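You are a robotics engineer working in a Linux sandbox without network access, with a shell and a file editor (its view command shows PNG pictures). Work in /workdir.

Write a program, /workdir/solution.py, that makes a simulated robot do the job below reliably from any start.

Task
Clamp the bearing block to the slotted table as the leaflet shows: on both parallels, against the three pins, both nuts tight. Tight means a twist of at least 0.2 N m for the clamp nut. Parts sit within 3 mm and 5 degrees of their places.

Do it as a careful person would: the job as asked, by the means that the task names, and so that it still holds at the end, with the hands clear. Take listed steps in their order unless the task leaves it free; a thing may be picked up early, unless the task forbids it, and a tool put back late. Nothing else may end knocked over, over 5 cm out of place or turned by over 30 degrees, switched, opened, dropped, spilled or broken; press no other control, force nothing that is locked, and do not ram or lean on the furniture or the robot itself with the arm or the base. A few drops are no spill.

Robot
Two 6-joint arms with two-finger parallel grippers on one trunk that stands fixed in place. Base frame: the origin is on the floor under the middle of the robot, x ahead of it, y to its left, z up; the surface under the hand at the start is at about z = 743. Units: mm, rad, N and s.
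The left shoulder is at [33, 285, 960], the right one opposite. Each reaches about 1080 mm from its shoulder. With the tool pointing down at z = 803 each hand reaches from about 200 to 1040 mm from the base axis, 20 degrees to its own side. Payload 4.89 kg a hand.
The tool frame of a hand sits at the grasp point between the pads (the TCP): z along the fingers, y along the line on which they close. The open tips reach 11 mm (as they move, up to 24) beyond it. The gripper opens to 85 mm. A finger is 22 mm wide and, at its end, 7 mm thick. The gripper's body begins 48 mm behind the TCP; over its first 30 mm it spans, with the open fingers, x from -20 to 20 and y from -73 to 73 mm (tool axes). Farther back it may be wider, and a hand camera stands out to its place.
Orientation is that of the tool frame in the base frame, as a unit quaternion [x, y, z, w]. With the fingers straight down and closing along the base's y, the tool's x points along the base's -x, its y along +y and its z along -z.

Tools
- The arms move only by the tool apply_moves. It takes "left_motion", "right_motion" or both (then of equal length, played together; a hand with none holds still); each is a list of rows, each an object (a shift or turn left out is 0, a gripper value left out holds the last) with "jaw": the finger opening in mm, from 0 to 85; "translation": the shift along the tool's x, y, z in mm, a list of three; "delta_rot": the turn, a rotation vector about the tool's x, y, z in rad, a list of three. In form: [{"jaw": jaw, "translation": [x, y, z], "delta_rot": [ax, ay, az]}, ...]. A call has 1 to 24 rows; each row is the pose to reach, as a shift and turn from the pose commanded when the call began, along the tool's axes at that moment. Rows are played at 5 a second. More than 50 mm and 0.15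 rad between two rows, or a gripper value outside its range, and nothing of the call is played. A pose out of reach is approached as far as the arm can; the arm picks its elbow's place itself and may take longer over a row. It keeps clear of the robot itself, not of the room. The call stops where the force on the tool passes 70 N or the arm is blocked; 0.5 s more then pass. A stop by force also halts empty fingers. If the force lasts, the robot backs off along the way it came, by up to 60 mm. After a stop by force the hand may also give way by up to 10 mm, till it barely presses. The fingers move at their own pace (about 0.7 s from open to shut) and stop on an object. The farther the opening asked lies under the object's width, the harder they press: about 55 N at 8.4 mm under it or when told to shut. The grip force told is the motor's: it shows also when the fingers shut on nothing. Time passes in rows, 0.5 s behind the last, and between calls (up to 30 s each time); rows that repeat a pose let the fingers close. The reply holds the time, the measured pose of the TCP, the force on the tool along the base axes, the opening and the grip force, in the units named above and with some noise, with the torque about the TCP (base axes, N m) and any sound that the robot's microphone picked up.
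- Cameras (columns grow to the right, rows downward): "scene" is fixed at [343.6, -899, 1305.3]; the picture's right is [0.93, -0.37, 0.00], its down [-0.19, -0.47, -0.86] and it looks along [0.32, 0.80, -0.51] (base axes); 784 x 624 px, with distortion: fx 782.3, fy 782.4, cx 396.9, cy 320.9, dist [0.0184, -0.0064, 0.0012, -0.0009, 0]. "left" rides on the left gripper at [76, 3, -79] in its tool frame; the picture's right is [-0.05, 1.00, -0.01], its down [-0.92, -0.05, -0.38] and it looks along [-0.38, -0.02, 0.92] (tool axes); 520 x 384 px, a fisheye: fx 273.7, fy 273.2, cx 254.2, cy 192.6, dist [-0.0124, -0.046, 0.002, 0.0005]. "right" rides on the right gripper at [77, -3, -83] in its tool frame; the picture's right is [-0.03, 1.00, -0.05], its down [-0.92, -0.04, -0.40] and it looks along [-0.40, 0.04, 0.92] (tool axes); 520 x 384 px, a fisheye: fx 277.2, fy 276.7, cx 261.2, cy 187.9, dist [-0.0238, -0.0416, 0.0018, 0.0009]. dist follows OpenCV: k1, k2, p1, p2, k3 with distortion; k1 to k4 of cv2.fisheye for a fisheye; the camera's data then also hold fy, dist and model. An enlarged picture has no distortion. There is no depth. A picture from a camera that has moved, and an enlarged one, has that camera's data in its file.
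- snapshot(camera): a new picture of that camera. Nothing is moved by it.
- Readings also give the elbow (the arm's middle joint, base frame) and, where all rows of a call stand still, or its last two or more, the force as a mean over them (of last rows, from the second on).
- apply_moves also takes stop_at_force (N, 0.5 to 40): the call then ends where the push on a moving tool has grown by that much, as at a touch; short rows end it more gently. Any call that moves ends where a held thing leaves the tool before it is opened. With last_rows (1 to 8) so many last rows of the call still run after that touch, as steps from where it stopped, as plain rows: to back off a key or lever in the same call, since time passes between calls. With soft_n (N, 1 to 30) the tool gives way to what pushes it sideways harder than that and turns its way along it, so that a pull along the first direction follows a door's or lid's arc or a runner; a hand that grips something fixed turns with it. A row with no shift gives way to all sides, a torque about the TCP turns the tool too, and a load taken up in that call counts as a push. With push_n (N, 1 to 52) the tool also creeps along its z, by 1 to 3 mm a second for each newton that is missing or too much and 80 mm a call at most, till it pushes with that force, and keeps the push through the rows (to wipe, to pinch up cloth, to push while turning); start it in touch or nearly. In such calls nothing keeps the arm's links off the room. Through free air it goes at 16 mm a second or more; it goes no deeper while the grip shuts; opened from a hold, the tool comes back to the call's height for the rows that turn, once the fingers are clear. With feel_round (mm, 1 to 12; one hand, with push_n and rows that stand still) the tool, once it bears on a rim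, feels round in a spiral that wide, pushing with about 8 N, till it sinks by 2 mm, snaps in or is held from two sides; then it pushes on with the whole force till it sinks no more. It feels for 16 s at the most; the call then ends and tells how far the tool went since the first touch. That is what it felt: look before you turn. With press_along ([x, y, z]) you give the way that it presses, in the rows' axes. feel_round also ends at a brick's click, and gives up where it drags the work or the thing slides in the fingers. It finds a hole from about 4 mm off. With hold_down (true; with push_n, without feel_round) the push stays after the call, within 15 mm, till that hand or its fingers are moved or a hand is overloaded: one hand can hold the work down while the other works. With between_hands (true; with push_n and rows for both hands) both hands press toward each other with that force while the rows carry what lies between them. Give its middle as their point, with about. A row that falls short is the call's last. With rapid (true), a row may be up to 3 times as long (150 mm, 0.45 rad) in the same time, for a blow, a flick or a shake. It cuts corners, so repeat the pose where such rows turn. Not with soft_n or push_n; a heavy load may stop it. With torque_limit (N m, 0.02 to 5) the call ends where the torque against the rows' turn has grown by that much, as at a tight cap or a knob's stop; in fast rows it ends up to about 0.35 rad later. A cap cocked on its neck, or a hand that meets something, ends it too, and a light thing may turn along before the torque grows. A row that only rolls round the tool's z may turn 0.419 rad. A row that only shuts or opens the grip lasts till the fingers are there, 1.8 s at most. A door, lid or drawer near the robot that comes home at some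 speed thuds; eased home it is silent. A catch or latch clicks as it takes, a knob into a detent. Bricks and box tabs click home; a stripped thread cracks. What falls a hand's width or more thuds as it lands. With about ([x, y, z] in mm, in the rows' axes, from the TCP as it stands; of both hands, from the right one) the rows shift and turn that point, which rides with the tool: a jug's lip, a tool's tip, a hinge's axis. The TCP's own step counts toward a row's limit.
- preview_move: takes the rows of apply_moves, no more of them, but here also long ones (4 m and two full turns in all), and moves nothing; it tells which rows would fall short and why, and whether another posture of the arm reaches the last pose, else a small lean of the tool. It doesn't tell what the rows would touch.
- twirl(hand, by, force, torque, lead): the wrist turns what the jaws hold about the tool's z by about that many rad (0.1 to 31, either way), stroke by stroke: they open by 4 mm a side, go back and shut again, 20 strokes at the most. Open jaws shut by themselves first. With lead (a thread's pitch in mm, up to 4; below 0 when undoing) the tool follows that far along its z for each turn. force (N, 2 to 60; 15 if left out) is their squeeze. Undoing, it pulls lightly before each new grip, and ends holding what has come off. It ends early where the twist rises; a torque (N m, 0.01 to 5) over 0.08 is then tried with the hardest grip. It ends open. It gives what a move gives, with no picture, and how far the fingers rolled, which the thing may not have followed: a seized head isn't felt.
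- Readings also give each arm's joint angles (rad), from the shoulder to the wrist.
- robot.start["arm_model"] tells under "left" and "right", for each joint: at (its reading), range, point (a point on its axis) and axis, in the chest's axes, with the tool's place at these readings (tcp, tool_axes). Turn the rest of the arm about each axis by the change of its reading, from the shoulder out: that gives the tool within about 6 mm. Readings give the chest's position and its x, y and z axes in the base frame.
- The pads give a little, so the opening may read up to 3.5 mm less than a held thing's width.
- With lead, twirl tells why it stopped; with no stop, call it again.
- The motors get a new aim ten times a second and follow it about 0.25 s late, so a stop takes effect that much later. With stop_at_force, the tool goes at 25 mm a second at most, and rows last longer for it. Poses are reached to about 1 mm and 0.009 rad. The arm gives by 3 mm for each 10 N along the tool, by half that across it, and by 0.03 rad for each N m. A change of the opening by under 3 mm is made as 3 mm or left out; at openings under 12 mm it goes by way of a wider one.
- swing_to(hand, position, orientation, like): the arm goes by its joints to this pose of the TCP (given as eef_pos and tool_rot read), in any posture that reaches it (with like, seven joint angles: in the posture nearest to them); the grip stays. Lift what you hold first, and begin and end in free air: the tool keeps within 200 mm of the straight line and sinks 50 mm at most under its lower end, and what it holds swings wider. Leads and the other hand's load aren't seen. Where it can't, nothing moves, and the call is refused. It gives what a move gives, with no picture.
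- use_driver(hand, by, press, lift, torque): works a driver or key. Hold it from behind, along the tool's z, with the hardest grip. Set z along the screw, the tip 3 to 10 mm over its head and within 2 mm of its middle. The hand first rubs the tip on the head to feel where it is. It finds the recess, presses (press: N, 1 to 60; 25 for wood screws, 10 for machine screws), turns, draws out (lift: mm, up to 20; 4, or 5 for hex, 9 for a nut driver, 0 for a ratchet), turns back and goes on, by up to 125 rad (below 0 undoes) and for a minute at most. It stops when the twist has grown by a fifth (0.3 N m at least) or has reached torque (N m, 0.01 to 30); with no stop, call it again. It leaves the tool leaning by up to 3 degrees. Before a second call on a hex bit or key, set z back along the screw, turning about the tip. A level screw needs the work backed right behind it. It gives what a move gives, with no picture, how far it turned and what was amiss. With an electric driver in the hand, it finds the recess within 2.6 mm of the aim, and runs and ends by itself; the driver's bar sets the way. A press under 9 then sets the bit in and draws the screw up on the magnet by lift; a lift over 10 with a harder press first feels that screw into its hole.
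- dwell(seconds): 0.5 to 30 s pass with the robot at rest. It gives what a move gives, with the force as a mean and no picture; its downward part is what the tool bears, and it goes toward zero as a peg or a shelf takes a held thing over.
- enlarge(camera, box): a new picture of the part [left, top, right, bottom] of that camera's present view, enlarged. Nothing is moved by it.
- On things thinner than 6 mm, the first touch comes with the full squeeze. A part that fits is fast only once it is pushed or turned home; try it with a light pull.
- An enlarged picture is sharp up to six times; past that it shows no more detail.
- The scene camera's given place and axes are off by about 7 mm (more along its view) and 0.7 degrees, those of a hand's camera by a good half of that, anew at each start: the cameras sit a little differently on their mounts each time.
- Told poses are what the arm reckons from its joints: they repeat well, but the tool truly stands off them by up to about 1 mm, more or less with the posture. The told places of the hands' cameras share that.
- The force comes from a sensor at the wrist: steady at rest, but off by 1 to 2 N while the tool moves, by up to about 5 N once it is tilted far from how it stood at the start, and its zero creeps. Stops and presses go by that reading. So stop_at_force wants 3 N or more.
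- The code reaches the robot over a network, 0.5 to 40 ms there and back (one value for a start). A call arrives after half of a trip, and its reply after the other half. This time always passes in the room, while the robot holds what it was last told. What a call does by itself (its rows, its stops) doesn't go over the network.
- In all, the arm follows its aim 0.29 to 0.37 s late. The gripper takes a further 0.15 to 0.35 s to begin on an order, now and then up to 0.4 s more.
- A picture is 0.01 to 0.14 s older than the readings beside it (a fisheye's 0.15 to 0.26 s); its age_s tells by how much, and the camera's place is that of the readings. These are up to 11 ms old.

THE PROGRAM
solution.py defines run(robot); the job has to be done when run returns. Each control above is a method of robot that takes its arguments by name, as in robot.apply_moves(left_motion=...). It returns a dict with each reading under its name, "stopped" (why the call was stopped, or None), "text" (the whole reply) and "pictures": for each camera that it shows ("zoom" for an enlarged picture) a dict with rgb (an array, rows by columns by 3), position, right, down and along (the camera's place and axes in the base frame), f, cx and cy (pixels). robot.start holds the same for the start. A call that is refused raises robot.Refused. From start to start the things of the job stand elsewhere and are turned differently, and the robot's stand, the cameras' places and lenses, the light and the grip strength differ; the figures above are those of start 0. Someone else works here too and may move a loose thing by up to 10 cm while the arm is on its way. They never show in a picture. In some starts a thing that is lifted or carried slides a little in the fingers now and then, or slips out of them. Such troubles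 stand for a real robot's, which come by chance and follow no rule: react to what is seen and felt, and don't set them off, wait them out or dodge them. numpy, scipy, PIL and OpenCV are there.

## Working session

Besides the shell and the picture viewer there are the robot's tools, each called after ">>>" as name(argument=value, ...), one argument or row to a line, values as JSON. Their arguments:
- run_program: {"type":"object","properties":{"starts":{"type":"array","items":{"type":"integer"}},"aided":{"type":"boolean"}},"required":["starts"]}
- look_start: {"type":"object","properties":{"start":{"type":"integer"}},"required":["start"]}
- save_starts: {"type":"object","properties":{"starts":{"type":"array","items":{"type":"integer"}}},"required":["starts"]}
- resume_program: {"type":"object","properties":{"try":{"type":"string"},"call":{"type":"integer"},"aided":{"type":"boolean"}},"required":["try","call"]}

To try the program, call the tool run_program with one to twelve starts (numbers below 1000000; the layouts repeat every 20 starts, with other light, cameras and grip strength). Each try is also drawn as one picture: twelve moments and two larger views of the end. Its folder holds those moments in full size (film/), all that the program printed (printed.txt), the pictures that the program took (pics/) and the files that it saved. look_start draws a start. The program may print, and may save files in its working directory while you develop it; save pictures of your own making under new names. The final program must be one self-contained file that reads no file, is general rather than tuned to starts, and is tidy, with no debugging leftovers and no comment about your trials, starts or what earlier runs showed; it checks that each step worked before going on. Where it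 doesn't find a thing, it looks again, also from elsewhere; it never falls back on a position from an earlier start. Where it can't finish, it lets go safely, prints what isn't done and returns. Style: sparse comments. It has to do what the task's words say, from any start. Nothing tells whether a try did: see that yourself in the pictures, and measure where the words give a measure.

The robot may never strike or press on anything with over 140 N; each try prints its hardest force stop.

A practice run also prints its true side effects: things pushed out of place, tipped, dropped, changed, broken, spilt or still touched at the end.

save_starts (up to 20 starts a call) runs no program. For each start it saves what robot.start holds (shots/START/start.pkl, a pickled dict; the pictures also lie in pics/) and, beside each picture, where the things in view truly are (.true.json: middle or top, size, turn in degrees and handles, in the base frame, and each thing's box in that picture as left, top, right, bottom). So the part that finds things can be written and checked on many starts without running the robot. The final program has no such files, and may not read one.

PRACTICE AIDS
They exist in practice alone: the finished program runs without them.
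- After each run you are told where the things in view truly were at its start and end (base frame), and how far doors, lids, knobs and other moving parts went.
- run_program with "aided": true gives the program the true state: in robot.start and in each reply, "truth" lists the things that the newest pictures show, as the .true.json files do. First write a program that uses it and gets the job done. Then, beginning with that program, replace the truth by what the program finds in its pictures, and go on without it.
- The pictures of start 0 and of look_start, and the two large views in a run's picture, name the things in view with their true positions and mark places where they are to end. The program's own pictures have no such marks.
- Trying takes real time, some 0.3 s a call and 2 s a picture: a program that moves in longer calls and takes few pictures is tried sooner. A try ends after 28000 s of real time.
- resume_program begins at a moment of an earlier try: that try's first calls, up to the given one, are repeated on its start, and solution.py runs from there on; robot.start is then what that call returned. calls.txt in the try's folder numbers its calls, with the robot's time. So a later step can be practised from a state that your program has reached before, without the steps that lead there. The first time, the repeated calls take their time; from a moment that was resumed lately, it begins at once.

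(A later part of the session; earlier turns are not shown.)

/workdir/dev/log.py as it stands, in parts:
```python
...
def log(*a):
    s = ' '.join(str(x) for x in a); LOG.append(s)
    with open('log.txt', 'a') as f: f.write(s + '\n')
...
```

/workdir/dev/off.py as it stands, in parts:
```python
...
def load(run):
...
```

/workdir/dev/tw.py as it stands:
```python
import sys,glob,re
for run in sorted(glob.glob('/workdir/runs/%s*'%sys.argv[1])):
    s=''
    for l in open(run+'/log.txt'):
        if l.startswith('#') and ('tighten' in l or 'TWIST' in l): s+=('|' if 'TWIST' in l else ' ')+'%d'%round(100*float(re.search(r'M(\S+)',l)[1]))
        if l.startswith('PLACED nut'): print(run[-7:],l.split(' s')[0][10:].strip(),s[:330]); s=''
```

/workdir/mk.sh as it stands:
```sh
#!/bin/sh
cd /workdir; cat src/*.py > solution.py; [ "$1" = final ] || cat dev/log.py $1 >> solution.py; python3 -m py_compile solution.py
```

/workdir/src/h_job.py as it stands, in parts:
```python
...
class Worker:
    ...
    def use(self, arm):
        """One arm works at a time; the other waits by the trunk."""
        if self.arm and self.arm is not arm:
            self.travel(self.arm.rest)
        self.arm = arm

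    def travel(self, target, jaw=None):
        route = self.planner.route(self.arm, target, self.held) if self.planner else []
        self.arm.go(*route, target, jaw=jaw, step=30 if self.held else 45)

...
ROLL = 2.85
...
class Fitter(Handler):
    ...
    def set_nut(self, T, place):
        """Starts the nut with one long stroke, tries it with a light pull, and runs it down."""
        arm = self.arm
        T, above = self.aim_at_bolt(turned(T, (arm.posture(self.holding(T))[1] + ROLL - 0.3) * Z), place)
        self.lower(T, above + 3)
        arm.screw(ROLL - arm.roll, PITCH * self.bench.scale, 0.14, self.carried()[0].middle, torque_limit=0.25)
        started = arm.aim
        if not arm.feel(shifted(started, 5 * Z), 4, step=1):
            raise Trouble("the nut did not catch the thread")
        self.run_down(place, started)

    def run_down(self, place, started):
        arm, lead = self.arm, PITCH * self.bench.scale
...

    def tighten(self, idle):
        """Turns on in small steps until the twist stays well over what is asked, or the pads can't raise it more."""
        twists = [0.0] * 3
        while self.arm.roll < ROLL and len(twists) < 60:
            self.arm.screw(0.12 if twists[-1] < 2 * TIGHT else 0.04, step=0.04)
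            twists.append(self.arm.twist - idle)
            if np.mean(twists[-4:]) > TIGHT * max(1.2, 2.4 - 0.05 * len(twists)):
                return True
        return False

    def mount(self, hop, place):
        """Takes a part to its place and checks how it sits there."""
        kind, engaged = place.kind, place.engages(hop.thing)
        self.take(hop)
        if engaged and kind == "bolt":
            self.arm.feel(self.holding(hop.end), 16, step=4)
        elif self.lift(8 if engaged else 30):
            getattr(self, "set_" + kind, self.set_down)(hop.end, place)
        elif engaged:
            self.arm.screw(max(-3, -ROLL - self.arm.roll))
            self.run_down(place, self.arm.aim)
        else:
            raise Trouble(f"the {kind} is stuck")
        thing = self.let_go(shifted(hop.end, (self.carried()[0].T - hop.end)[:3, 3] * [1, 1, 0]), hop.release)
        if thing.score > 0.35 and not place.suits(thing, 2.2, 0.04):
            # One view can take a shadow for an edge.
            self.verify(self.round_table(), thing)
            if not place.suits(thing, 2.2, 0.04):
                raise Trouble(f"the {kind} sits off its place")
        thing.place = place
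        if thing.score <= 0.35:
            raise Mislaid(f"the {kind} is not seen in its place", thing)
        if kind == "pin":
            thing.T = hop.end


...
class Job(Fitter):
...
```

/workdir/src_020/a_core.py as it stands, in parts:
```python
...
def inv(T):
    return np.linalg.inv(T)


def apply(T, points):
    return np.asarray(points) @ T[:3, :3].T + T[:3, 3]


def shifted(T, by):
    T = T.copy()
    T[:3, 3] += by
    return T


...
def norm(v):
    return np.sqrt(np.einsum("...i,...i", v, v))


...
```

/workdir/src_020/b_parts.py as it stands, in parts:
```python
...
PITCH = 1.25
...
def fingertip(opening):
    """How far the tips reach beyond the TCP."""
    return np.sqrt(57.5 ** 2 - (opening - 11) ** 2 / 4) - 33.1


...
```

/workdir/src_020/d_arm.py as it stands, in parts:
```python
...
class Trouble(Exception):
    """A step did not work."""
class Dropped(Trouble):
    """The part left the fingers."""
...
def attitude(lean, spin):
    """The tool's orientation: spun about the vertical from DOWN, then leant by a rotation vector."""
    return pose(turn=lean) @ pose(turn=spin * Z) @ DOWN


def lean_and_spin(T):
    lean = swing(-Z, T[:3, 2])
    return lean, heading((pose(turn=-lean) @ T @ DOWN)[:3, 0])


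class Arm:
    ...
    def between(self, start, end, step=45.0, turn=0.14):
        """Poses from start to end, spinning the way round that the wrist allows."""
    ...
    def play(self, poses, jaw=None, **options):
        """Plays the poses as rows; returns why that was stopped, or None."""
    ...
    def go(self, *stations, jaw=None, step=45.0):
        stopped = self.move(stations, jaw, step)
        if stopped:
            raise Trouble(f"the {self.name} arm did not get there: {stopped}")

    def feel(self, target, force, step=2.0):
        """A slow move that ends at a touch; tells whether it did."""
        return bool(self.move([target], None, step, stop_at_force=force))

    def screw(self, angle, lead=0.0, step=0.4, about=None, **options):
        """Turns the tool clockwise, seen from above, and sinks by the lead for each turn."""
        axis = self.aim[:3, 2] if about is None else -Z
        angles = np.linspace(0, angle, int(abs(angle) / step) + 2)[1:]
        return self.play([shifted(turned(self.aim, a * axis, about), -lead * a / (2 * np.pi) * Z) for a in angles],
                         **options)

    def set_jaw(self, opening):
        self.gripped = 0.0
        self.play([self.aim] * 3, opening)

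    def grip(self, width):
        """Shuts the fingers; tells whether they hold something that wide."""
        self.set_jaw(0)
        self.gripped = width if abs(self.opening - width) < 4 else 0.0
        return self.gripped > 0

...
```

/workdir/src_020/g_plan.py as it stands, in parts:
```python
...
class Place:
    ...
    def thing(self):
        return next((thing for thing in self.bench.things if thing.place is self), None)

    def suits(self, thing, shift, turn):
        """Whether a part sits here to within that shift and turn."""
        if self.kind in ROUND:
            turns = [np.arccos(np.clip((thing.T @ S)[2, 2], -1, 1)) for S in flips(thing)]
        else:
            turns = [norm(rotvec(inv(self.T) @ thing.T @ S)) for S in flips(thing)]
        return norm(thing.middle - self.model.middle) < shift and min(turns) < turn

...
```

```bash
cd /workdir && cat > dev/nutdata.py <<'E'
import re,glob,sys,numpy as np
def vec(l,i=0): return np.array([float(v) for v in re.findall(r'\[([^\]]*)\]',l)[i].split()])
R=[]
for run in sorted(glob.glob('/workdir/runs/'+sys.argv[1])):
    try: L=[re.sub(r' +',' ',l.strip()) for l in open(run+'/log.txt')]
    except: continue
    fin={}
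    last=max([i for i,l in enumerate(L) if l.startswith('INSPECT')] or [0])
    ver=[vec(l) for l in L[last:] if l.startswith('VERIFY nut')]
    k=0
    for i,l in enumerate(L):
        if l.startswith('TAKE nut'):
            j=next((j for j in range(i+1,len(L)) if L[j].startswith(('TAKE','TROUBLE','PLACED'))),len(L)-1); S=L[i:j+1]
            tw=[n for n,m in enumerate(S) if 'TWIST' in m and 'run_down' in m and 'tighten' in S[n+1]]
            sg=[m for m in S if 'sight table' in m]
            if not tw or not sg: continue
            tgt=vec(l,1)[:2]; d=vec(sg[0])[:2]; n=tw[0]
            pre=np.mean([vec(m)[:2] for m in S[:n] if 'screw<run_down' in m][-4:],0)-tgt; snug=vec(S[n])[:2]-tgt
            end=np.mean([vec(m)[:2] for m in S if 'tighten' in m],0)-tgt
            seen=vec([m for m in S if 'locate nut' in m][-1],2)[:2]-tgt
            R.append(np.r_[d,pre,snug,end,seen]); 
            print(run.split('/')[-1],l.split()[2][0],'%4.0f'%tgt[0],*['%s %4.1f %4.1f'%(a,*b) for a,b in (('sight',d),('pre',pre),('jump',snug-pre),('end',end),('seen',seen))],'n',sum('set_jaw<grip' in m for m in S[:n])-1)
R=np.array(R); print(R.mean(0).round(2),R.std(0).round(2)); print('seen-end',(R[:,8:]-R[:,6:8]).std(0),'with sight',(R[:,8:]-R[:,6:8]+R[:,:2]).std(0))
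E
timeout 60 python3 dev/nutdata.py '0[12][1345]_*'
```

```text
013_start41 r   69 sight -0.8 -0.7 pre  0.3  0.0 jump -0.2  0.3 end  0.1  0.4 seen  0.1  0.8 n -1
013_start41 l  -69 sight -0.6 -0.1 pre -0.6 -0.4 jump -0.4  0.3 end -1.0 -0.1 seen -0.3 -0.1 n -1
013_start43 l  -61 sight  0.1  0.1 pre  0.3 -0.9 jump  0.8 -0.3 end  1.1 -1.3 seen  0.8 -1.2 n -1
013_start43 r   61 sight -0.6 -0.0 pre -0.2 -0.0 jump -0.5 -0.5 end -0.8 -0.3 seen  0.4  0.2 n -1
013_start44 r   61 sight -0.4  0.4 pre -0.5 -0.1 jump  0.5  0.4 end -0.1  0.1 seen -0.1 -0.2 n -1
013_start44 l  -61 sight  0.3  0.3 pre  0.4 -0.3 jump  0.0  0.3 end  0.4  0.2 seen  0.3  0.3 n -1
013_start46 l  -64 sight  0.1 -0.1 pre  0.2 -0.5 jump -0.4  0.4 end -0.3  0.1 seen  0.0  0.2 n -1
013_start46 r   64 sight  0.7  0.3 pre -0.4  1.8 jump -0.8 -2.3 end -2.4 -0.1 seen -2.6 -0.3 n -1
014_start47 l  -68 sight -0.2  0.6 pre  0.7  0.1 jump -0.0  0.1 end  0.6  0.4 seen -0.3  0.1 n 7
014_start47 l   68 sight  0.7  0.2 pre  1.0  0.4 jump -0.5 -0.2 end  0.5  0.4 seen -0.3 -0.4 n 7
014_start48 l  -62 sight -0.1 -0.4 pre  0.2 -0.3 jump  0.4 -0.6 end  0.3 -0.7 seen -0.1  0.0 n 7
014_start48 r   62 sight  0.0  0.3 pre -0.1  0.8 jump -1.6 -0.8 end -1.8  0.3 seen -0.6 -0.6 n 7
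014_start49 r   64 sight -0.4 -0.2 pre  0.3 -0.2 jump  0.1 -0.4 end  0.3 -0.6 seen -0.2 -0.2 n 7
014_start49 l  -64 sight -0.4 -0.1 pre -0.2 -0.5 jump -0.6  0.2 end -0.7 -0.2 seen -0.7 -0.3 n 7
014_start51 l  -63 sight -0.1 -0.1 pre  0.1 -0.5 jump  0.2  0.2 end  0.3 -0.4 seen  0.5 -0.0 n 7
014_start51 r   63 sight  0.4  0.4 pre  0.4 -0.4 jump  0.2  1.0 end  0.7  0.8 seen  1.7  0.3 n 7
014_start52 l  -65 sight  0.1 -0.1 pre -0.1 -0.4 jump -0.1  0.4 end -0.1 -0.1 seen -0.4  0.5 n 6
014_start52 r   65 sight -0.8  0.2 pre  0.2  0.9 jump -0.4 -1.5 end -0.5 -0.8 seen -1.6 -0.2 n 6
015_start53 r   63 sight  0.4  0.1 pre -0.7  0.2 jump  0.4  0.2 end -0.3  0.4 seen -0.1  0.1 n 6
015_start53 l  -63 sight  0.1  0.0 pre  0.6 -0.9 jump -0.3  0.4 end  0.2 -0.5 seen  1.0 -0.9 n 7
015_start54 r   61 sight  0.3  0.1 pre -0.6 -0.5 jump -0.1 -0.0 end -0.8 -0.7 seen  0.0  1.0 n 5
015_start54 r  -61 sight -0.2 -0.2 pre -0.2 -0.8 jump -0.4  0.3 end -0.5 -0.3 seen  0.1 -0.5 n 6
015_start55 l  -61 sight -0.7 -0.5 pre  0.2 -0.5 jump -0.6 -0.0 end -0.6 -0.3 seen  0.2  0.0 n 5
015_start55 r   61 sight  0.2  0.1 pre -0.1  0.9 jump  0.8  0.7 end  0.6  1.1 seen  0.7  0.8 n 6
021_start59 r   64 sight -0.1  0.3 pre -0.8  1.4 jump -0.6 -1.0 end -1.9  0.6 seen -1.0  0.4 n 6
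021_start59 l  -64 sight  0.2  0.3 pre  0.4  0.6 jump -0.2 -0.1 end -0.1  0.6 seen -0.2  0.5 n 6
021_start60 r   67 sight -0.4 -0.2 pre -0.4 -0.5 jump  0.6  1.0 end  0.3  0.5 seen -0.1 -0.5 n 7
021_start60 l  -67 sight  0.0 -0.2 pre  0.6 -1.0 jump  1.4  2.4 end  2.2  1.1 seen  1.2  0.1 n 7
021_start61 r   69 sight  1.0  0.0 pre -0.4  1.1 jump -0.5 -0.6 end -0.7  0.9 seen  0.6  0.9 n 5
021_start61 l  -69 sight -1.0 -0.0 pre  0.4  1.4 jump -0.5 -0.4 end -0.0  0.8 seen  0.4 -0.1 n 5
021_start62 l  -67 sight  0.3 -0.6 pre  0.0 -1.5 jump  1.2  0.2 end  1.2 -1.4 seen  1.3 -0.4 n 6
021_start62 r   67 sight -0.8  0.3 pre  0.3 -0.8 jump -0.7 -0.5 end -0.7 -0.5 seen -0.9 -0.8 n 6
021_start76 l  -61 sight -0.1 -0.2 pre -0.3 -0.5 jump  0.8  0.7 end  0.4  0.2 seen  0.4 -0.3 n 6
021_start76 r   61 sight -0.2  0.4 pre  0.1  0.5 jump -0.6 -1.1 end -0.7 -0.6 seen -0.1  0.4 n 6
021_start78 r   67 sight -0.8 -0.0 pre -0.3  1.2 jump -2.5 -1.1 end -2.4  0.3 seen -2.0  1.1 n 7
021_start78 l  -67 sight -0.2 -0.7 pre  0.2 -1.3 jump -0.8 -0.2 end -0.0 -0.6 seen  0.0 -0.2 n 7
[-0.11  0.    0.02 -0.05 -0.14 -0.1  -0.2  -0.   -0.05  0.01] [0.47 0.31 0.42 0.8  0.88 0.7  0.94 0.62 0.85 0.53]
seen-end [0.62053229 0.60477802] with sight [0.8054107  0.60984319]
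```

```bash
cd /workdir && timeout 60 python3 - <<'E'
from dev.ed import *
cut('src/h_job.py','''        self.run_down(place, started)

''','''    def tighten(self, idle):''','''        self.centre_nut(place, started)
        self.run_down(place, (started @ self.held.T - place.T)[2, 3])

    def nut_offset(self, place, tool):
        return (tool @ self.held.T - place.T)[:3, 3] * [1, 1, 0]

    def centre_nut(self, place, tool):
        self.arm.feel(shifted(tool, -self.nut_offset(place, tool)), 15)

    def grip_nut(self, T, roll):
        """Takes a new grip on the nut at T, with the wrist at that roll; returns the twist read at rest."""
        arm = self.arm
        arm.set_jaw(self.width + 8)
        idle, axis = arm.twist, apply(T, (4.5 * self.bench.scale + fingertip(self.width)) * Z)
        arm.play(arm.between(arm.aim, shifted(attitude((0, 0, 0), lean_and_spin(arm.aim)[1] + 0.1), axis)))
        arm.screw(roll - arm.roll)
        if not arm.grip(self.width):
            raise Dropped("the nut came off the bolt")
        self.held.T = inv(arm.aim) @ T
        return idle

    def shift_nut(self, place):
        """Slackens a nut that has drawn up beside its place, and slides it there with its bolt."""
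        arm = self.arm
        idle = self.grip_nut(shifted(place.T, self.nut_offset(place, arm.tool)), ROLL)
        arm.screw(-1)
        while arm.roll > 2 - ROLL and arm.twist < idle - 0.08:
            arm.screw(-0.4, step=0.1)
        arm.screw(-1.5)
        self.centre_nut(place, arm.aim)

    def run_down(self, place, height):
        arm, lead, shifts = self.arm, PITCH * self.bench.scale, 0
        for _ in range(18):
            idle = self.grip_nut(shifted(place.T, max(height, 0) * Z), -ROLL)
            roll = arm.roll
            snug = arm.screw(ROLL - roll, lead * (height > 0), 0.4 if height > lead else 0.2, torque_limit=0.25)
            height -= lead * (arm.roll - roll) / (2 * np.pi)
            if snug and height > 2.5:
                arm.screw(roll - arm.roll, lead)
            elif snug and shifts < 2 and abs(self.nut_offset(place, arm.tool) @ place.T[:3, 0]) > 1.5:
                self.shift_nut(place)
                shifts += 1
            elif snug and self.tighten(idle):
                return
        raise Trouble("the nut did not get tight")

''')
sub('src/h_job.py','''            self.arm.screw(max(-3, -ROLL - self.arm.roll))
            self.run_down(place, self.arm.aim)
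''','''            self.shift_nut(place)
            self.run_down(place, 0)
''','''            if not place.suits(thing, 2.2, 0.04):
                raise''','''            if not place.suits(thing, 2.6 if engaged else 2.2, 0.04):
                raise''')
E
grep -n "def mount" -A32 src/h_job.py
```

```text
429:    def mount(self, hop, place):
430-        """Takes a part to its place and checks how it sits there."""
431-        kind, engaged = place.kind, place.engages(hop.thing)
432-        self.take(hop)
433-        if engaged and kind == "bolt":
434-            self.arm.feel(self.holding(hop.end), 16, step=4)
435-        elif self.lift(8 if engaged else 30):
436-            getattr(self, "set_" + kind, self.set_down)(hop.end, place)
437-        elif engaged:
438-            self.shift_nut(place)
439-            self.run_down(place, 0)
440-        else:
441-            raise Trouble(f"the {kind} is stuck")
442-        thing = self.let_go(shifted(hop.end, (self.carried()[0].T - hop.end)[:3, 3] * [1, 1, 0]), hop.release)
443-        if thing.score > 0.35 and not place.suits(thing, 2.2, 0.04):
444-            # One view can take a shadow for an edge.
445-            self.verify(self.round_table(), thing)
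446-            if not place.suits(thing, 2.6 if engaged else 2.2, 0.04):
447-                raise Trouble(f"the {kind} sits off its place")
448-        thing.place = place
449-        if thing.score <= 0.35:
450-            raise Mislaid(f"the {kind} is not seen in its place", thing)
451-        if kind == "pin":
452-            thing.T = hop.end
453-
454-
455-# ---------------------------------------------------------------- the job
456-
457-class Job(Fitter):
458-    def __init__(self, robot):
459-        super().__init__(robot)
460-        self.places, self.shelved = [], []
461-
```

```bash
cd /workdir && grep -B14 "TAKE nut" runs/021_start78/log.txt | head -2 | cut -c1-80; grep "^#39[0-9]" runs/021_start78/log.txt | cut -c1-50; echo "021_start78 8 $(grep '^#396' runs/021_start78/log.txt | awk '{print ($3=="l")?"left":"right"}')" > v/resume.txt; cat v/resume.txt; sh mk.sh dev/resume.py; sed -i 's/shifts < 2 and abs(self.nut_offset(place, arm.tool) @ place.T\[:3, 0\]) > 1.5/shifts < 1/' solution.py; grep -c "shifts < 1" solution.py
```

```text
#396 look_from<tour r    [  2.9  48.0 184.3] F [ 0.9  0.0 -1.5] M-0.01 o 85.3 
INSPECT e8
#390 look_from<tour r    [  8.8 -47.3 184.3] F [-0
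#392 look_from<tour r    [ 44.8 -18.1 184.4] F [-0
#394 look_from<tour r    [ 41.0  25.4 184.6] F [ 0
#396 look_from<tour r    [  2.9  48.0 184.3] F [ 0
#398 take<take r    [338.2   3.6 145.2] F [ 0.7 -0
#399 take<take r    [454.4 -11.2 131.7] F [ 0.9 -0
021_start78 8 right
1
```

>>> resume_program(
  try="021_start78",
  call=396,
)

```text
start 78: the program ran to its end; ended at 1187 s after 184 calls; force stops 0; side effects: none; picture: runs/022_start78/film.png
truly, at the start (base frame, mm): bearing block middle [754.0, -540.0, 746.0], turned -116.0 degrees; stop pin middle [1027.0, 83.0, 758.0], turned 130.0 degrees; stop pin middle [947.0, -36.0, 758.0], turned 69.0 degrees; stop pin middle [818.0, 39.0, 758.0], turned -115.0 degrees; tee bolt middle [696.0, 52.0, 772.0], turned -78.0 degrees; ground parallel middle [611.0, -36.0, 743.0], turned -168.0 degrees; stepped packer middle [685.0, 104.0, 759.0], turned 115.0 degrees; slotted strap middle [586.0, 20.0, 742.0], turned -137.0 degrees; tee bolt middle [774.0, -420.0, 772.0], turned -88.0 degrees; ground parallel middle [617.0, -133.0, 743.0], turned 16.0 degrees; stepped packer middle [599.0, -323.0, 759.0], turned 46.0 degrees; slotted strap middle [599.0, -470.0, 742.0], turned -14.0 degrees; clamp nut middle [816.0, 240.0, 743.0], turned 139.0 degrees; clamp nut middle [638.0, -615.0, 743.0], turned -6.0 degrees; die spring middle [609.0, -676.0, 761.0], turned -147.0 degrees; guide pillar middle [686.0, -718.0, 792.0], turned -50.0 degrees
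truly, at the end (base frame, mm): bearing block middle [746.0, -172.0, 790.0], turned 78.0 degrees; stop pin middle [783.0, -151.0, 772.0], turned 100.0 degrees; stop pin middle [771.0, -208.0, 772.0], turned 10.0 degrees; stop pin middle [775.0, -124.0, 771.0], turned 168.0 degrees; tee bolt middle [759.0, -107.0, 786.0], turned -105.0 degrees; ground parallel middle [761.0, -177.0, 773.0], turned -102.0 degrees; stepped packer middle [768.0, -65.0, 788.0], turned 77.0 degrees; slotted strap middle [729.0, -247.0, 807.0], turned -102.0 degrees; tee bolt middle [731.0, -238.0, 786.0], turned 75.0 degrees; ground parallel middle [729.0, -170.0, 773.0], turned 78.0 degrees; stepped packer middle [722.0, -280.0, 788.0], turned -102.0 degrees; slotted strap middle [761.0, -100.0, 807.0], turned 78.0 degrees; clamp nut middle [759.0, -107.0, 821.0], turned -16.0 degrees; clamp nut middle [731.0, -238.0, 821.0], turned -173.0 degrees
calls 184 pics 54 real 550
```

```bash
cd /workdir && sed 's/  */ /g' runs/022_start78/log.txt | grep "TWIST\|shift_nut\|PLACED\|VERIFY [nsb]\|TROUBLE" | sed "s/{'torque_limit': 0.25}/TL/" | cut -c1-120; timeout 60 python3 dev/tw.py 022 | cut -c1-300
```

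```text
#52 screw<run_down r TL [ 66.5 0.5 105.8] F [-0.1 -1.2 -0.2] M-0.34 o 29.3 TWIST
#54 grip_nut<shift_nut r [ 66.5 0.5 105.9] F [ 0.9 -0.9 -0.7] M-0.02 o 37.1 
#57 screw<shift_nut r [ 66.5 0.1 106.2] F [-0.8 -0.6 -0.7] M-0.04 o 29.3 
#58 screw<shift_nut r [ 66.4 0.2 106.2] F [-0.4 -1.7 1.7] M-0.06 o 29.3 
#59 centre_nut<shift_nut r 15 [ 66.3 0.2 106.2] F [ 0.0 -1.7 2.0] M-0.05 o 29.3 
#64 screw<run_down r TL [ 66.7 -0.6 105.8] F [-0.4 -0.5 -0.3] M-0.26 o 28.7 TWIST
PLACED nut [ 0.2 -0.4] s0.98
#137 screw<run_down l TL [-66.7 -0.6 105.8] F [1.0 1.3 0.6] M-0.27 o 29.3 TWIST
#139 grip_nut<shift_nut l [-66.7 -0.6 105.8] F [0.4 0.7 0.7] M-0.03 o 37.1 
#142 screw<shift_nut l [-66.7 -0.4 106.1] F [0.3 0.3 0.6] M-0.04 o 29.3 
#143 screw<shift_nut l [-66.6 -0.5 106.1] F [0.5 0.6 0.1] M-0.03 o 29.3 
#144 centre_nut<shift_nut l 15 [-66.9 -0.3 106.2] F [-0.1 0.3 0.1] M-0.01 o 29.3 
#149 screw<run_down l TL [-67.2 -0.4 105.2] F [0.5 1.1 0.5] M-0.28 o 29.3 TWIST
PLACED nut [-0.1 -0.1] s0.98
 VERIFY nut [-0.2 0.0] 0.0 v67% s0.95 
 VERIFY nut [-0.4 -0.1] 0.0 v67% s0.95 
 VERIFY strap [0.9 0.4] 0.6 v49% s0.82 
 VERIFY strap [ 0.3 -0.1] 0.5 v50% s0.79 
 VERIFY block [-0.8 0.9] -0.2 v78% s0.86 
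 VERIFY bolt [-0.1 -0.7] 0.0 v10% s0.49 
 VERIFY bolt [ 0.4 -0.7] 0.0 v7% s0.00 
start78 [ 0.2 -0.4] |-34|-26 22 29 32 24 29 17 20 15 21 27 18 24 22 16 25 25 27 30
start78 [-0.1 -0.1] |-27|-28 27 24 33 22 26 15 18 27 20 26 13 18 26 26 26 30 28
```

```bash
cd /workdir && python3 -c "
import json,glob
f=glob.glob('shots/0/pics/*scene*.true.json')+glob.glob('shots/0/*scene*.true.json'); d=json.load(open(f[0])); print(str(d)[:400])"; cat > dev/proof.py <<'E'


# ======== dev: proof twist on both nuts at the end (aided)
_work = Job.work
def work(self):
    _work(self)
    def truth(p):
        out = self.arm.robot.snapshot(camera=self.arm.name)
        ts = [t for t in out.get('truth') or [] if 'clamp nut' in t['name']]
        t = min(ts, key=lambda t: norm(np.array(t['centre']) - p.model.middle), default=None)
        return t and {k: v for k, v in t.items() if 'turn' in k or 'yaw' in k}
    for p in self.places[-2:]:
        hop = self.planner.hop(p.thing, [(0, p.path)], 200); self.use(hop.arm); arm = self.arm
        self.travel(shifted(p.thing.T @ hop.pick, 25 * Z), jaw=hop.opening); a = truth(p)
        arm.feel(p.thing.T @ hop.pick, 7, step=10); idle = arm.twist; arm.grip(hop.width); tw = []
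        while len(tw) < 12 and (not tw or tw[-1] < 0.2):
            arm.screw(0.012, step=0.04); tw.append(arm.twist - idle)
        arm.set_jaw(hop.opening); arm.go(shifted(arm.aim, 25 * Z), step=8)
        log('PROOF', a, truth(p), ' '.join('%.2f' % t for t in tw))
Job.work = work
E
sh mk.sh dev/proof.py
```

```text
{'time_s': 0.0, 'things': [{'name': 'bearing block', 'centre': [831.0, -288.0, 754.0], 'size': [94.0, 52.0, 21.0], 'yaw': -15.0, 'tilt': 0, 'foot_top_z': [743.0, 764.0], 'box': [553, 379, 648, 425]}, {'name': 'stop pin', 'centre': [710.0, 297.0, 765.0], 'size': [12.0, 12.0, 44.0], 'yaw': 15.0, 'tilt': 0, 'foot_top_z': [743.0, 787.0], 'box': [340, 207, 348, 233]}, {'name': 'stop pin', 'centre': [76
```

>>> run_program(
  starts=[63,64,65,66,67,68],
  aided=true,
)

```text
start 63: the program ran to its end; ended at 1118 s after 562 calls; force stops 0; side effects: none; picture: runs/023_start63/film.png
truly, at the start (base frame, mm): bearing block middle [794.0, -234.0, 741.0], turned 18.0 degrees; stop pin middle [636.0, 373.0, 751.0], turned -134.0 degrees; stop pin middle [648.0, 302.0, 751.0], turned -103.0 degrees; stop pin middle [693.0, 261.0, 751.0], turned 79.0 degrees; tee bolt middle [566.0, 264.0, 764.0], turned -106.0 degrees; ground parallel middle [827.0, 242.0, 738.0], turned -99.0 degrees; stepped packer middle [837.0, 333.0, 752.0], turned 19.0 degrees; slotted strap middle [544.0, 120.0, 737.0], turned 84.0 degrees; tee bolt middle [757.0, -182.0, 764.0], turned -95.0 degrees; ground parallel middle [588.0, 5.0, 738.0], turned 63.0 degrees; stepped packer middle [572.0, -78.0, 752.0], turned -109.0 degrees; slotted strap middle [618.0, -219.0, 737.0], turned 31.0 degrees; clamp nut middle [634.0, 433.0, 738.0], turned 18.0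 degrees; clamp nut middle [723.0, -208.0, 738.0], turned 178.0 degrees; dowel block middle [744.0, 313.0, 742.0], turned -48.0 degrees
truly, at the end (base frame, mm): bearing block middle [689.0, 77.0, 781.0], turned 96.0 degrees; stop pin middle [715.0, 107.0, 764.0], turned -124.0 degrees; tee bolt middle [681.0, 138.0, 777.0], turned -87.0 degrees; ground parallel middle [703.0, 79.0, 764.0], turned 96.0 degrees; stepped packer middle [678.0, 177.0, 779.0], turned 96.0 degrees; slotted strap middle [680.0, 145.0, 796.0], turned 96.0 degrees; tee bolt middle [695.0, 16.0, 777.0], turned -87.0 degrees; ground parallel middle [672.0, 76.0, 764.0], turned 96.0 degrees; stepped packer middle [699.0, -22.0, 779.0], turned -84.0 degrees; slotted strap middle [695.0, 9.0, 796.0], turned -85.0 degrees; clamp nut middle [681.0, 138.0, 809.0], turned -115.0 degrees; clamp nut middle [695.0, 16.0, 808.0], turned 11.0 degrees
calls 562 pics 146 real 1212

start 64: the program ran to its end; ended at 1045 s after 510 calls; force stops 0; side effects: none; picture: runs/023_start64/film.png
truly, at the start (base frame, mm): bearing block middle [761.0, -455.0, 753.0], turned -171.0 degrees; stop pin middle [791.0, 91.0, 764.0], turned -115.0 degrees; stop pin middle [736.0, 156.0, 771.0], turned -108.0 degrees; stop pin middle [906.0, 113.0, 764.0], turned 146.0 degrees; tee bolt middle [660.0, 113.0, 776.0], turned -92.0 degrees; ground parallel middle [505.0, -17.0, 750.0], turned 148.0 degrees; stepped packer middle [614.0, 164.0, 765.0], turned 175.0 degrees; slotted strap middle [510.0, 70.0, 749.0], turned -155.0 degrees; tee bolt middle [595.0, -382.0, 776.0], turned -118.0 degrees; ground parallel middle [475.0, -184.0, 750.0], turned -105.0 degrees; stepped packer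 middle [417.0, -339.0, 765.0], turned 92.0 degrees; slotted strap middle [490.0, -338.0, 749.0], turned 110.0 degrees; clamp nut middle [777.0, 253.0, 750.0], turned 122.0 degrees; clamp nut middle [719.0, -352.0, 750.0], turned -95.0 degrees; die spring middle [602.0, -608.0, 768.0], turned -94.0 degrees; guide pillar middle [687.0, -676.0, 801.0], turned -94.0 degrees
truly, at the end (base frame, mm): bearing block middle [646.0, -89.0, 793.0], turned -94.0 degrees; stop pin middle [677.0, -65.0, 776.0], turned -116.0 degrees; stop pin middle [667.0, -42.0, 776.0], turned -174.0 degrees; stop pin middle [673.0, -118.0, 776.0], turned 167.0 degrees; tee bolt middle [650.0, -28.0, 789.0], turned -97.0 degrees; ground parallel middle [630.0, -88.0, 777.0], turned -94.0 degrees; stepped packer middle [653.0, 11.0, 791.0], turned 86.0 degrees; slotted strap middle [651.0, -21.0, 808.0], turned 86.0 degrees; tee bolt middle [641.0, -150.0, 789.0], turned -97.0 degrees; ground parallel middle [660.0, -91.0, 777.0], turned -94.0 degrees; stepped packer middle [638.0, -189.0, 791.0], turned -94.0 degrees; slotted strap middle [640.0, -158.0, 808.0], turned -93.0 degrees; clamp nut middle [650.0, -28.0, 821.0], turned 51.0 degrees; clamp nut middle [641.0, -150.0, 821.0], turned -68.0 degrees
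calls 510 pics 146 real 1039

start 65: the program ran to its end; ended at 1030 s after 513 calls; force stops 0; side effects: none; picture: runs/023_start65/film.png
truly, at the start (base frame, mm): bearing block middle [815.0, -241.0, 751.0], turned 93.0 degrees; stop pin middle [909.0, 339.0, 762.0], turned 137.0 degrees; stop pin middle [918.0, 179.0, 762.0], turned 8.0 degrees; stop pin middle [763.0, 220.0, 762.0], turned -103.0 degrees; tee bolt middle [744.0, 270.0, 775.0], turned -56.0 degrees; ground parallel middle [627.0, 22.0, 748.0], turned 100.0 degrees; stepped packer middle [672.0, 277.0, 763.0], turned -59.0 degrees; slotted strap middle [730.0, 471.0, 747.0], turned 169.0 degrees; tee bolt middle [699.0, -216.0, 775.0], turned -49.0 degrees; ground parallel middle [582.0, -93.0, 748.0], turned -18.0 degrees; stepped packer middle [546.0, -182.0, 763.0], turned -160.0 degrees; slotted strap middle [563.0, 42.0, 747.0], turned -71.0 degrees; clamp nut middle [710.0, 379.0, 748.0], turned 170.0 degrees; clamp nut middle [681.0, -269.0, 748.0], turned -175.0 degrees; dowel block middle [835.0, 345.0, 752.0], turned -129.0 degrees
truly, at the end (base frame, mm): bearing block middle [751.0, 24.0, 792.0], turned 89.0 degrees; stop pin middle [781.0, 52.0, 775.0], turned -11.0 degrees; tee bolt middle [751.0, 88.0, 788.0], turned -94.0 degrees; ground parallel middle [734.0, 25.0, 776.0], turned 89.0 degrees; stepped packer middle [752.0, 128.0, 790.0], turned 89.0 degrees; slotted strap middle [749.0, -46.0, 808.0], turned -89.0 degrees; tee bolt middle [749.0, -38.0, 788.0], turned 86.0 degrees; ground parallel middle [768.0, 25.0, 776.0], turned -91.0 degrees; stepped packer middle [749.0, -78.0, 790.0], turned -90.0 degrees; slotted strap middle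 [751.0, 94.0, 808.0], turned 89.0 degrees; clamp nut middle [751.0, 88.0, 820.0], turned 101.0 degrees; clamp nut middle [749.0, -38.0, 820.0], turned 86.0 degrees
calls 513 pics 146 real 1000

start 66: the program ran to its end; ended at 1083 s after 538 calls; force stops 0; side effects: none; picture: runs/023_start66/film.png
truly, at the start (base frame, mm): bearing block middle [615.0, -306.0, 751.0], turned -25.0 degrees; stop pin middle [812.0, 226.0, 762.0], turned 109.0 degrees; stop pin middle [743.0, 160.0, 762.0], turned -14.0 degrees; stop pin middle [808.0, 109.0, 762.0], turned -143.0 degrees; tee bolt middle [634.0, 254.0, 776.0], turned -116.0 degrees; ground parallel middle [423.0, 110.0, 748.0], turned -111.0 degrees; stepped packer middle [500.0, 145.0, 763.0], turned -122.0 degrees; slotted strap middle [452.0, 420.0, 747.0], turned -97.0 degrees; tee bolt middle [491.0, -237.0, 776.0], turned -104.0 degrees; ground parallel middle [392.0, 9.0, 748.0], turned 53.0 degrees; stepped packer middle [730.0, -152.0, 763.0], turned 93.0 degrees; slotted strap middle [461.0, -23.0, 747.0], turned 83.0 degrees; clamp nut middle [562.0, 290.0, 748.0], turned -129.0 degrees; clamp nut middle [376.0, -353.0, 748.0], turned 24.0 degrees; dowel block middle [710.0, 292.0, 752.0], turned -109.0 degrees; die spring middle [489.0, -460.0, 765.0], turned -66.0 degrees
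truly, at the end (base frame, mm): bearing block middle [600.0, 25.0, 793.0], turned 81.0 degrees; stop pin middle [626.0, -8.0, 775.0], turned 104.0 degrees; stop pin middle [635.0, 48.0, 775.0], turned -144.0 degrees; tee bolt middle [609.0, 89.0, 789.0], turned -100.0 degrees; stepped packer middle [616.0, 128.0, 791.0], turned 81.0 degrees; slotted strap middle [589.0, -46.0, 809.0], turned -99.0 degrees; tee bolt middle [590.0, -38.0, 789.0], turned -102.0 degrees; ground parallel middle [583.0, 27.0, 776.0], turned 81.0 degrees; stepped packer middle [584.0, -79.0, 791.0], turned -98.0 degrees; slotted strap middle [610.0, 96.0, 809.0], turned 82.0 degrees; clamp nut middle [609.0, 89.0, 822.0], turned -42.0 degrees; clamp nut middle [590.0, -38.0, 822.0], turned -80.0 degrees; die spring middle [489.0, -460.0, 765.0], turned -66.0 degrees; stripper nut middle [395.0, -511.0, 748.0], turned 22.0 degrees; stripper nut middle [403.0, -571.0, 748.0], turned 104.0 degrees; stripper plate middle [486.0, -569.0, 762.0], turned -51.0 degrees
calls 538 pics 151 real 1084

start 67: the program ran to its end; ended at 1229 s after 614 calls; force stops 0; side effects: none; picture: runs/023_start67/film.png
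truly, at the start (base frame, mm): bearing block middle [931.0, -107.0, 745.0], turned 87.0 degrees; stop pin middle [749.0, 616.0, 757.0], turned -5.0 degrees; stop pin middle [882.0, 457.0, 757.0], turned 127.0 degrees; stop pin middle [769.0, 400.0, 757.0], turned 116.0 degrees; tee bolt middle [674.0, 472.0, 771.0], turned -72.0 degrees; ground parallel middle [611.0, 269.0, 742.0], turned -126.0 degrees; stepped packer middle [885.0, 522.0, 758.0], turned -84.0 degrees; slotted strap middle [631.0, 124.0, 741.0], turned -90.0 degrees; tee bolt middle [707.0, 14.0, 771.0], turned -79.0 degrees; ground parallel middle [549.0, 388.0, 742.0], turned 75.0 degrees; stepped packer middle [832.0, -188.0, 758.0], turned -149.0 degrees; slotted strap middle [917.0, 1.0, 741.0], turned -162.0 degrees; clamp nut middle [657.0, 552.0, 742.0], turned -27.0 degrees; clamp nut middle [997.0, -129.0, 742.0], turned -110.0 degrees; die spring middle [853.0, -294.0, 760.0], turned -125.0 degrees
truly, at the end (base frame, mm): bearing block middle [778.0, 206.0, 790.0], turned 103.0 degrees; stop pin middle [803.0, 242.0, 771.0], turned -25.0 degrees; stop pin middle [816.0, 185.0, 771.0], turned 125.0 degrees; tee bolt middle [762.0, 272.0, 785.0], turned -81.0 degrees; ground parallel middle [761.0, 202.0, 772.0], turned 103.0 degrees; stepped packer middle [753.0, 315.0, 788.0], turned 103.0 degrees; slotted strap middle [793.0, 132.0, 807.0], turned -78.0 degrees; tee bolt middle [792.0, 140.0, 786.0], turned -81.0 degrees; ground parallel middle [793.0, 210.0, 772.0], turned -78.0 degrees; stepped packer middle [802.0, 97.0, 788.0], turned -77.0 degrees; slotted strap middle [760.0, 280.0, 807.0], turned 103.0 degrees; clamp nut middle [762.0, 272.0, 820.0], turned 165.0 degrees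; clamp nut middle [792.0, 140.0, 820.0], turned 12.0 degrees
calls 614 pics 178 real 1234

start 68: the program ran to its end; ended at 1090 s after 534 calls; force stops 0; side effects: none; picture: runs/023_start68/film.png
truly, at the start (base frame, mm): bearing block middle [904.0, -217.0, 748.0], turned -85.0 degrees; stop pin middle [655.0, 182.0, 758.0], turned 142.0 degrees; stop pin middle [730.0, 146.0, 758.0], turned 70.0 degrees; stop pin middle [918.0, 113.0, 758.0], turned -87.0 degrees; tee bolt middle [747.0, 222.0, 771.0], turned -90.0 degrees; ground parallel middle [599.0, 50.0, 745.0], turned 170.0 degrees; stepped packer middle [729.0, 418.0, 759.0], turned -110.0 degrees; slotted strap middle [634.0, 117.0, 744.0], turned -26.0 degrees; tee bolt middle [690.0, -255.0, 771.0], turned -65.0 degrees; ground parallel middle [1034.0, -257.0, 745.0], turned -52.0 degrees; stepped packer middle [688.0, -362.0, 759.0], turned 99.0 degrees; slotted strap middle [618.0, -204.0, 744.0], turned 172.0 degrees; clamp nut middle [630.0, 246.0, 745.0], turned 148.0 degrees; clamp nut middle [661.0, -467.0, 745.0], turned 132.0 degrees; dowel block middle [903.0, 226.0, 749.0], turned -63.0 degrees
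truly, at the end (base frame, mm): bearing block middle [777.0, -50.0, 788.0], turned 92.0 degrees; stop pin middle [807.0, -22.0, 771.0], turned 140.0 degrees; stop pin middle [794.0, -1.0, 771.0], turned 69.0 degrees; stop pin middle [808.0, -76.0, 771.0], turned -66.0 degrees; tee bolt middle [775.0, 10.0, 784.0], turned -92.0 degrees; ground parallel middle [762.0, -51.0, 772.0], turned 91.0 degrees; stepped packer middle [775.0, 51.0, 786.0], turned 92.0 degrees; slotted strap middle [775.0, 17.0, 804.0], turned 91.0 degrees; tee bolt middle [779.0, -112.0, 784.0], turned 89.0 degrees; ground parallel middle [792.0, -50.0, 772.0], turned -88.0 degrees; stepped packer middle [780.0, -151.0, 786.0], turned -88.0 degrees; slotted strap middle [779.0, -119.0, 804.0], turned -87.0 degrees; clamp nut middle [775.0, 10.0, 816.0], turned -97.0 degrees; clamp nut middle [779.0, -112.0, 816.0], turned -22.0 degrees
calls 534 pics 151 real 1062
```

```bash
cd /workdir && timeout 60 python3 dev/rep.py 023 30; timeout 60 python3 dev/tw.py 023 | cut -c1-200; grep -h PROOF runs/023*/log.txt; grep -c shift_nut runs/023*/log.txt
```

```text
023_start63 seen 14 max bol1.5/0.0° low bol0.43 twist 0.31 0.29
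023_start64 seen 14 max  low bol0.42 twist 0.44 0.44
023_start65 seen 14 max  low bol0.48 twist 0.53 0.49
023_start66 seen 14 max  low bol0.44 twist 0.56 0.48
   453:aside nut right cost 39 [407.6 -164.3 7.0] -> [216.0 -8.0 0.0] lean 15/15
023_start67 seen 14 max  low bol0.41 bol0.47 twist 0.56 0.49
   SLIP pin #91 [-53.6 20.8 113.7]
   DETECT e1 1s parallel [-98 -147 7] up1.00 0.85 missing ['pin']
   78:HULL e2 pin 3s pin [-86 38 36] up-0.00 0.77
   118:aside pin left cost 141 [-86.1 38.0 35.8] -> [150.0 -180.0 -0.4] lean 45/45
   274:the block is no longer where it was
   DETECT e7 4s b.. -33 23] up1.00 0.85; nut [375 142 7] up1.00 0.94 missing []
   507:aside nut right cost 69 [375.5 142.0 7.4] -> [70.0 -158.0 0.0] lean 23/23
023_start68 seen 14 max str1.6/-0.6° low  twist 0.75 0.61
   61:HOLD pin [-0.0 -0.0 0.6] [-0.0 0.0 0.0] s0.79
   102:pin the left tool went since the first touch: [-1.1, 0.4, 0.0]
   195:aside parallel right cost 135 [213.9 251.0 6.7] -> [-2.0 -162.0 13.4] lean 30/30
start63 [ 0.3 -0.1] |-19 26 31 31 22 28 17 28 30 27 30 20 22 20 26 31 24 29 20 28 22 30 31
start63 [-0.5  0.6] |-19 16 27 29 27 28 32 23 25 22 27 32 31 32 22|-21 32 22 27 23 30 30 29 32 23 28 24 29 32 31 31 24 30 18 32 29
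start64 [-0.1 -0.0] |-25 25 21 28 33 27 41 43 44
start64 [-0.6  0.3] |-28 29 38 31 23 34 26 33 34 32 44
start65 [0.3 0.0] |-27 38 35 48 53
start65 [-0.7 -0.2] |-27 29 38 44 30 42 49
start66 [-1.0 -0.2] |-31 34 47 51|-49 46 57 57 56
start66 [-0.4  0.4] |-25 33 38 49 55 48
start67 [0.9 0.3] |-26 24 26 55 25 56
start67 [0.6 0.2] |-16|1 -5 0 29 8 12 24 40 24 49
start68 [0.7 0.3] |-22 42 56 22 75
start68 [ 0.2 -0.0] |-23 21 8 22 25 37 34 61
PROOF {'yaw': 11.0} {'yaw': 11.0} 0.21
PROOF {'yaw': -115.0} {'yaw': -115.0} 0.23
PROOF {'yaw': -68.0} {'yaw': -68.0} 0.28
PROOF {'yaw': 51.0} {'yaw': 51.0} 0.36
PROOF {'yaw': 86.0} {'yaw': 86.0} 0.17 0.24
PROOF {'yaw': 101.0} {'yaw': 101.0} 0.14 0.22
PROOF {'yaw': -80.0} {'yaw': -80.0} 0.21
PROOF {'yaw': -42.0} {'yaw': -42.0} 0.11 0.30
PROOF {'yaw': 13.0} {'yaw': 12.0} 0.16 0.53
PROOF {'yaw': 166.0} {'yaw': 165.0} -0.03 0.06 0.40
PROOF {'yaw': -21.0} {'yaw': -22.0} 0.09 0.15 0.64
PROOF {'yaw': -97.0} {'yaw': -97.0} 0.37
runs/023_start63/log.txt:0
runs/023_start64/log.txt:0
runs/023_start65/log.txt:0
runs/023_start66/log.txt:0
runs/023_start67/log.txt:4
runs/023_start68/log.txt:0
```

```bash
cd /workdir && ls v | head -80; ls runs/001*/pics runs/002*/pics 2>/dev/null | head -40
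```

```text
a.png
b.png
leaf.png
resume.txt
scene0.png
scene12.png
scene16.png
scene4.png
scene8.png
x.pkl
runs/002_start3/pics:
000_left.json
000_left.png
000_right.json
000_right.png
000_scene.json
000_scene.png
002_zoom.json
002_zoom.png
003_zoom.json
003_zoom.png
004_zoom.json
004_zoom.png
005_zoom.json
005_zoom.png
006_zoom.json
006_zoom.png
007_zoom.json
007_zoom.png
008_zoom.json
008_zoom.png
009_zoom.json
009_zoom.png
010_zoom.json
010_zoom.png
```

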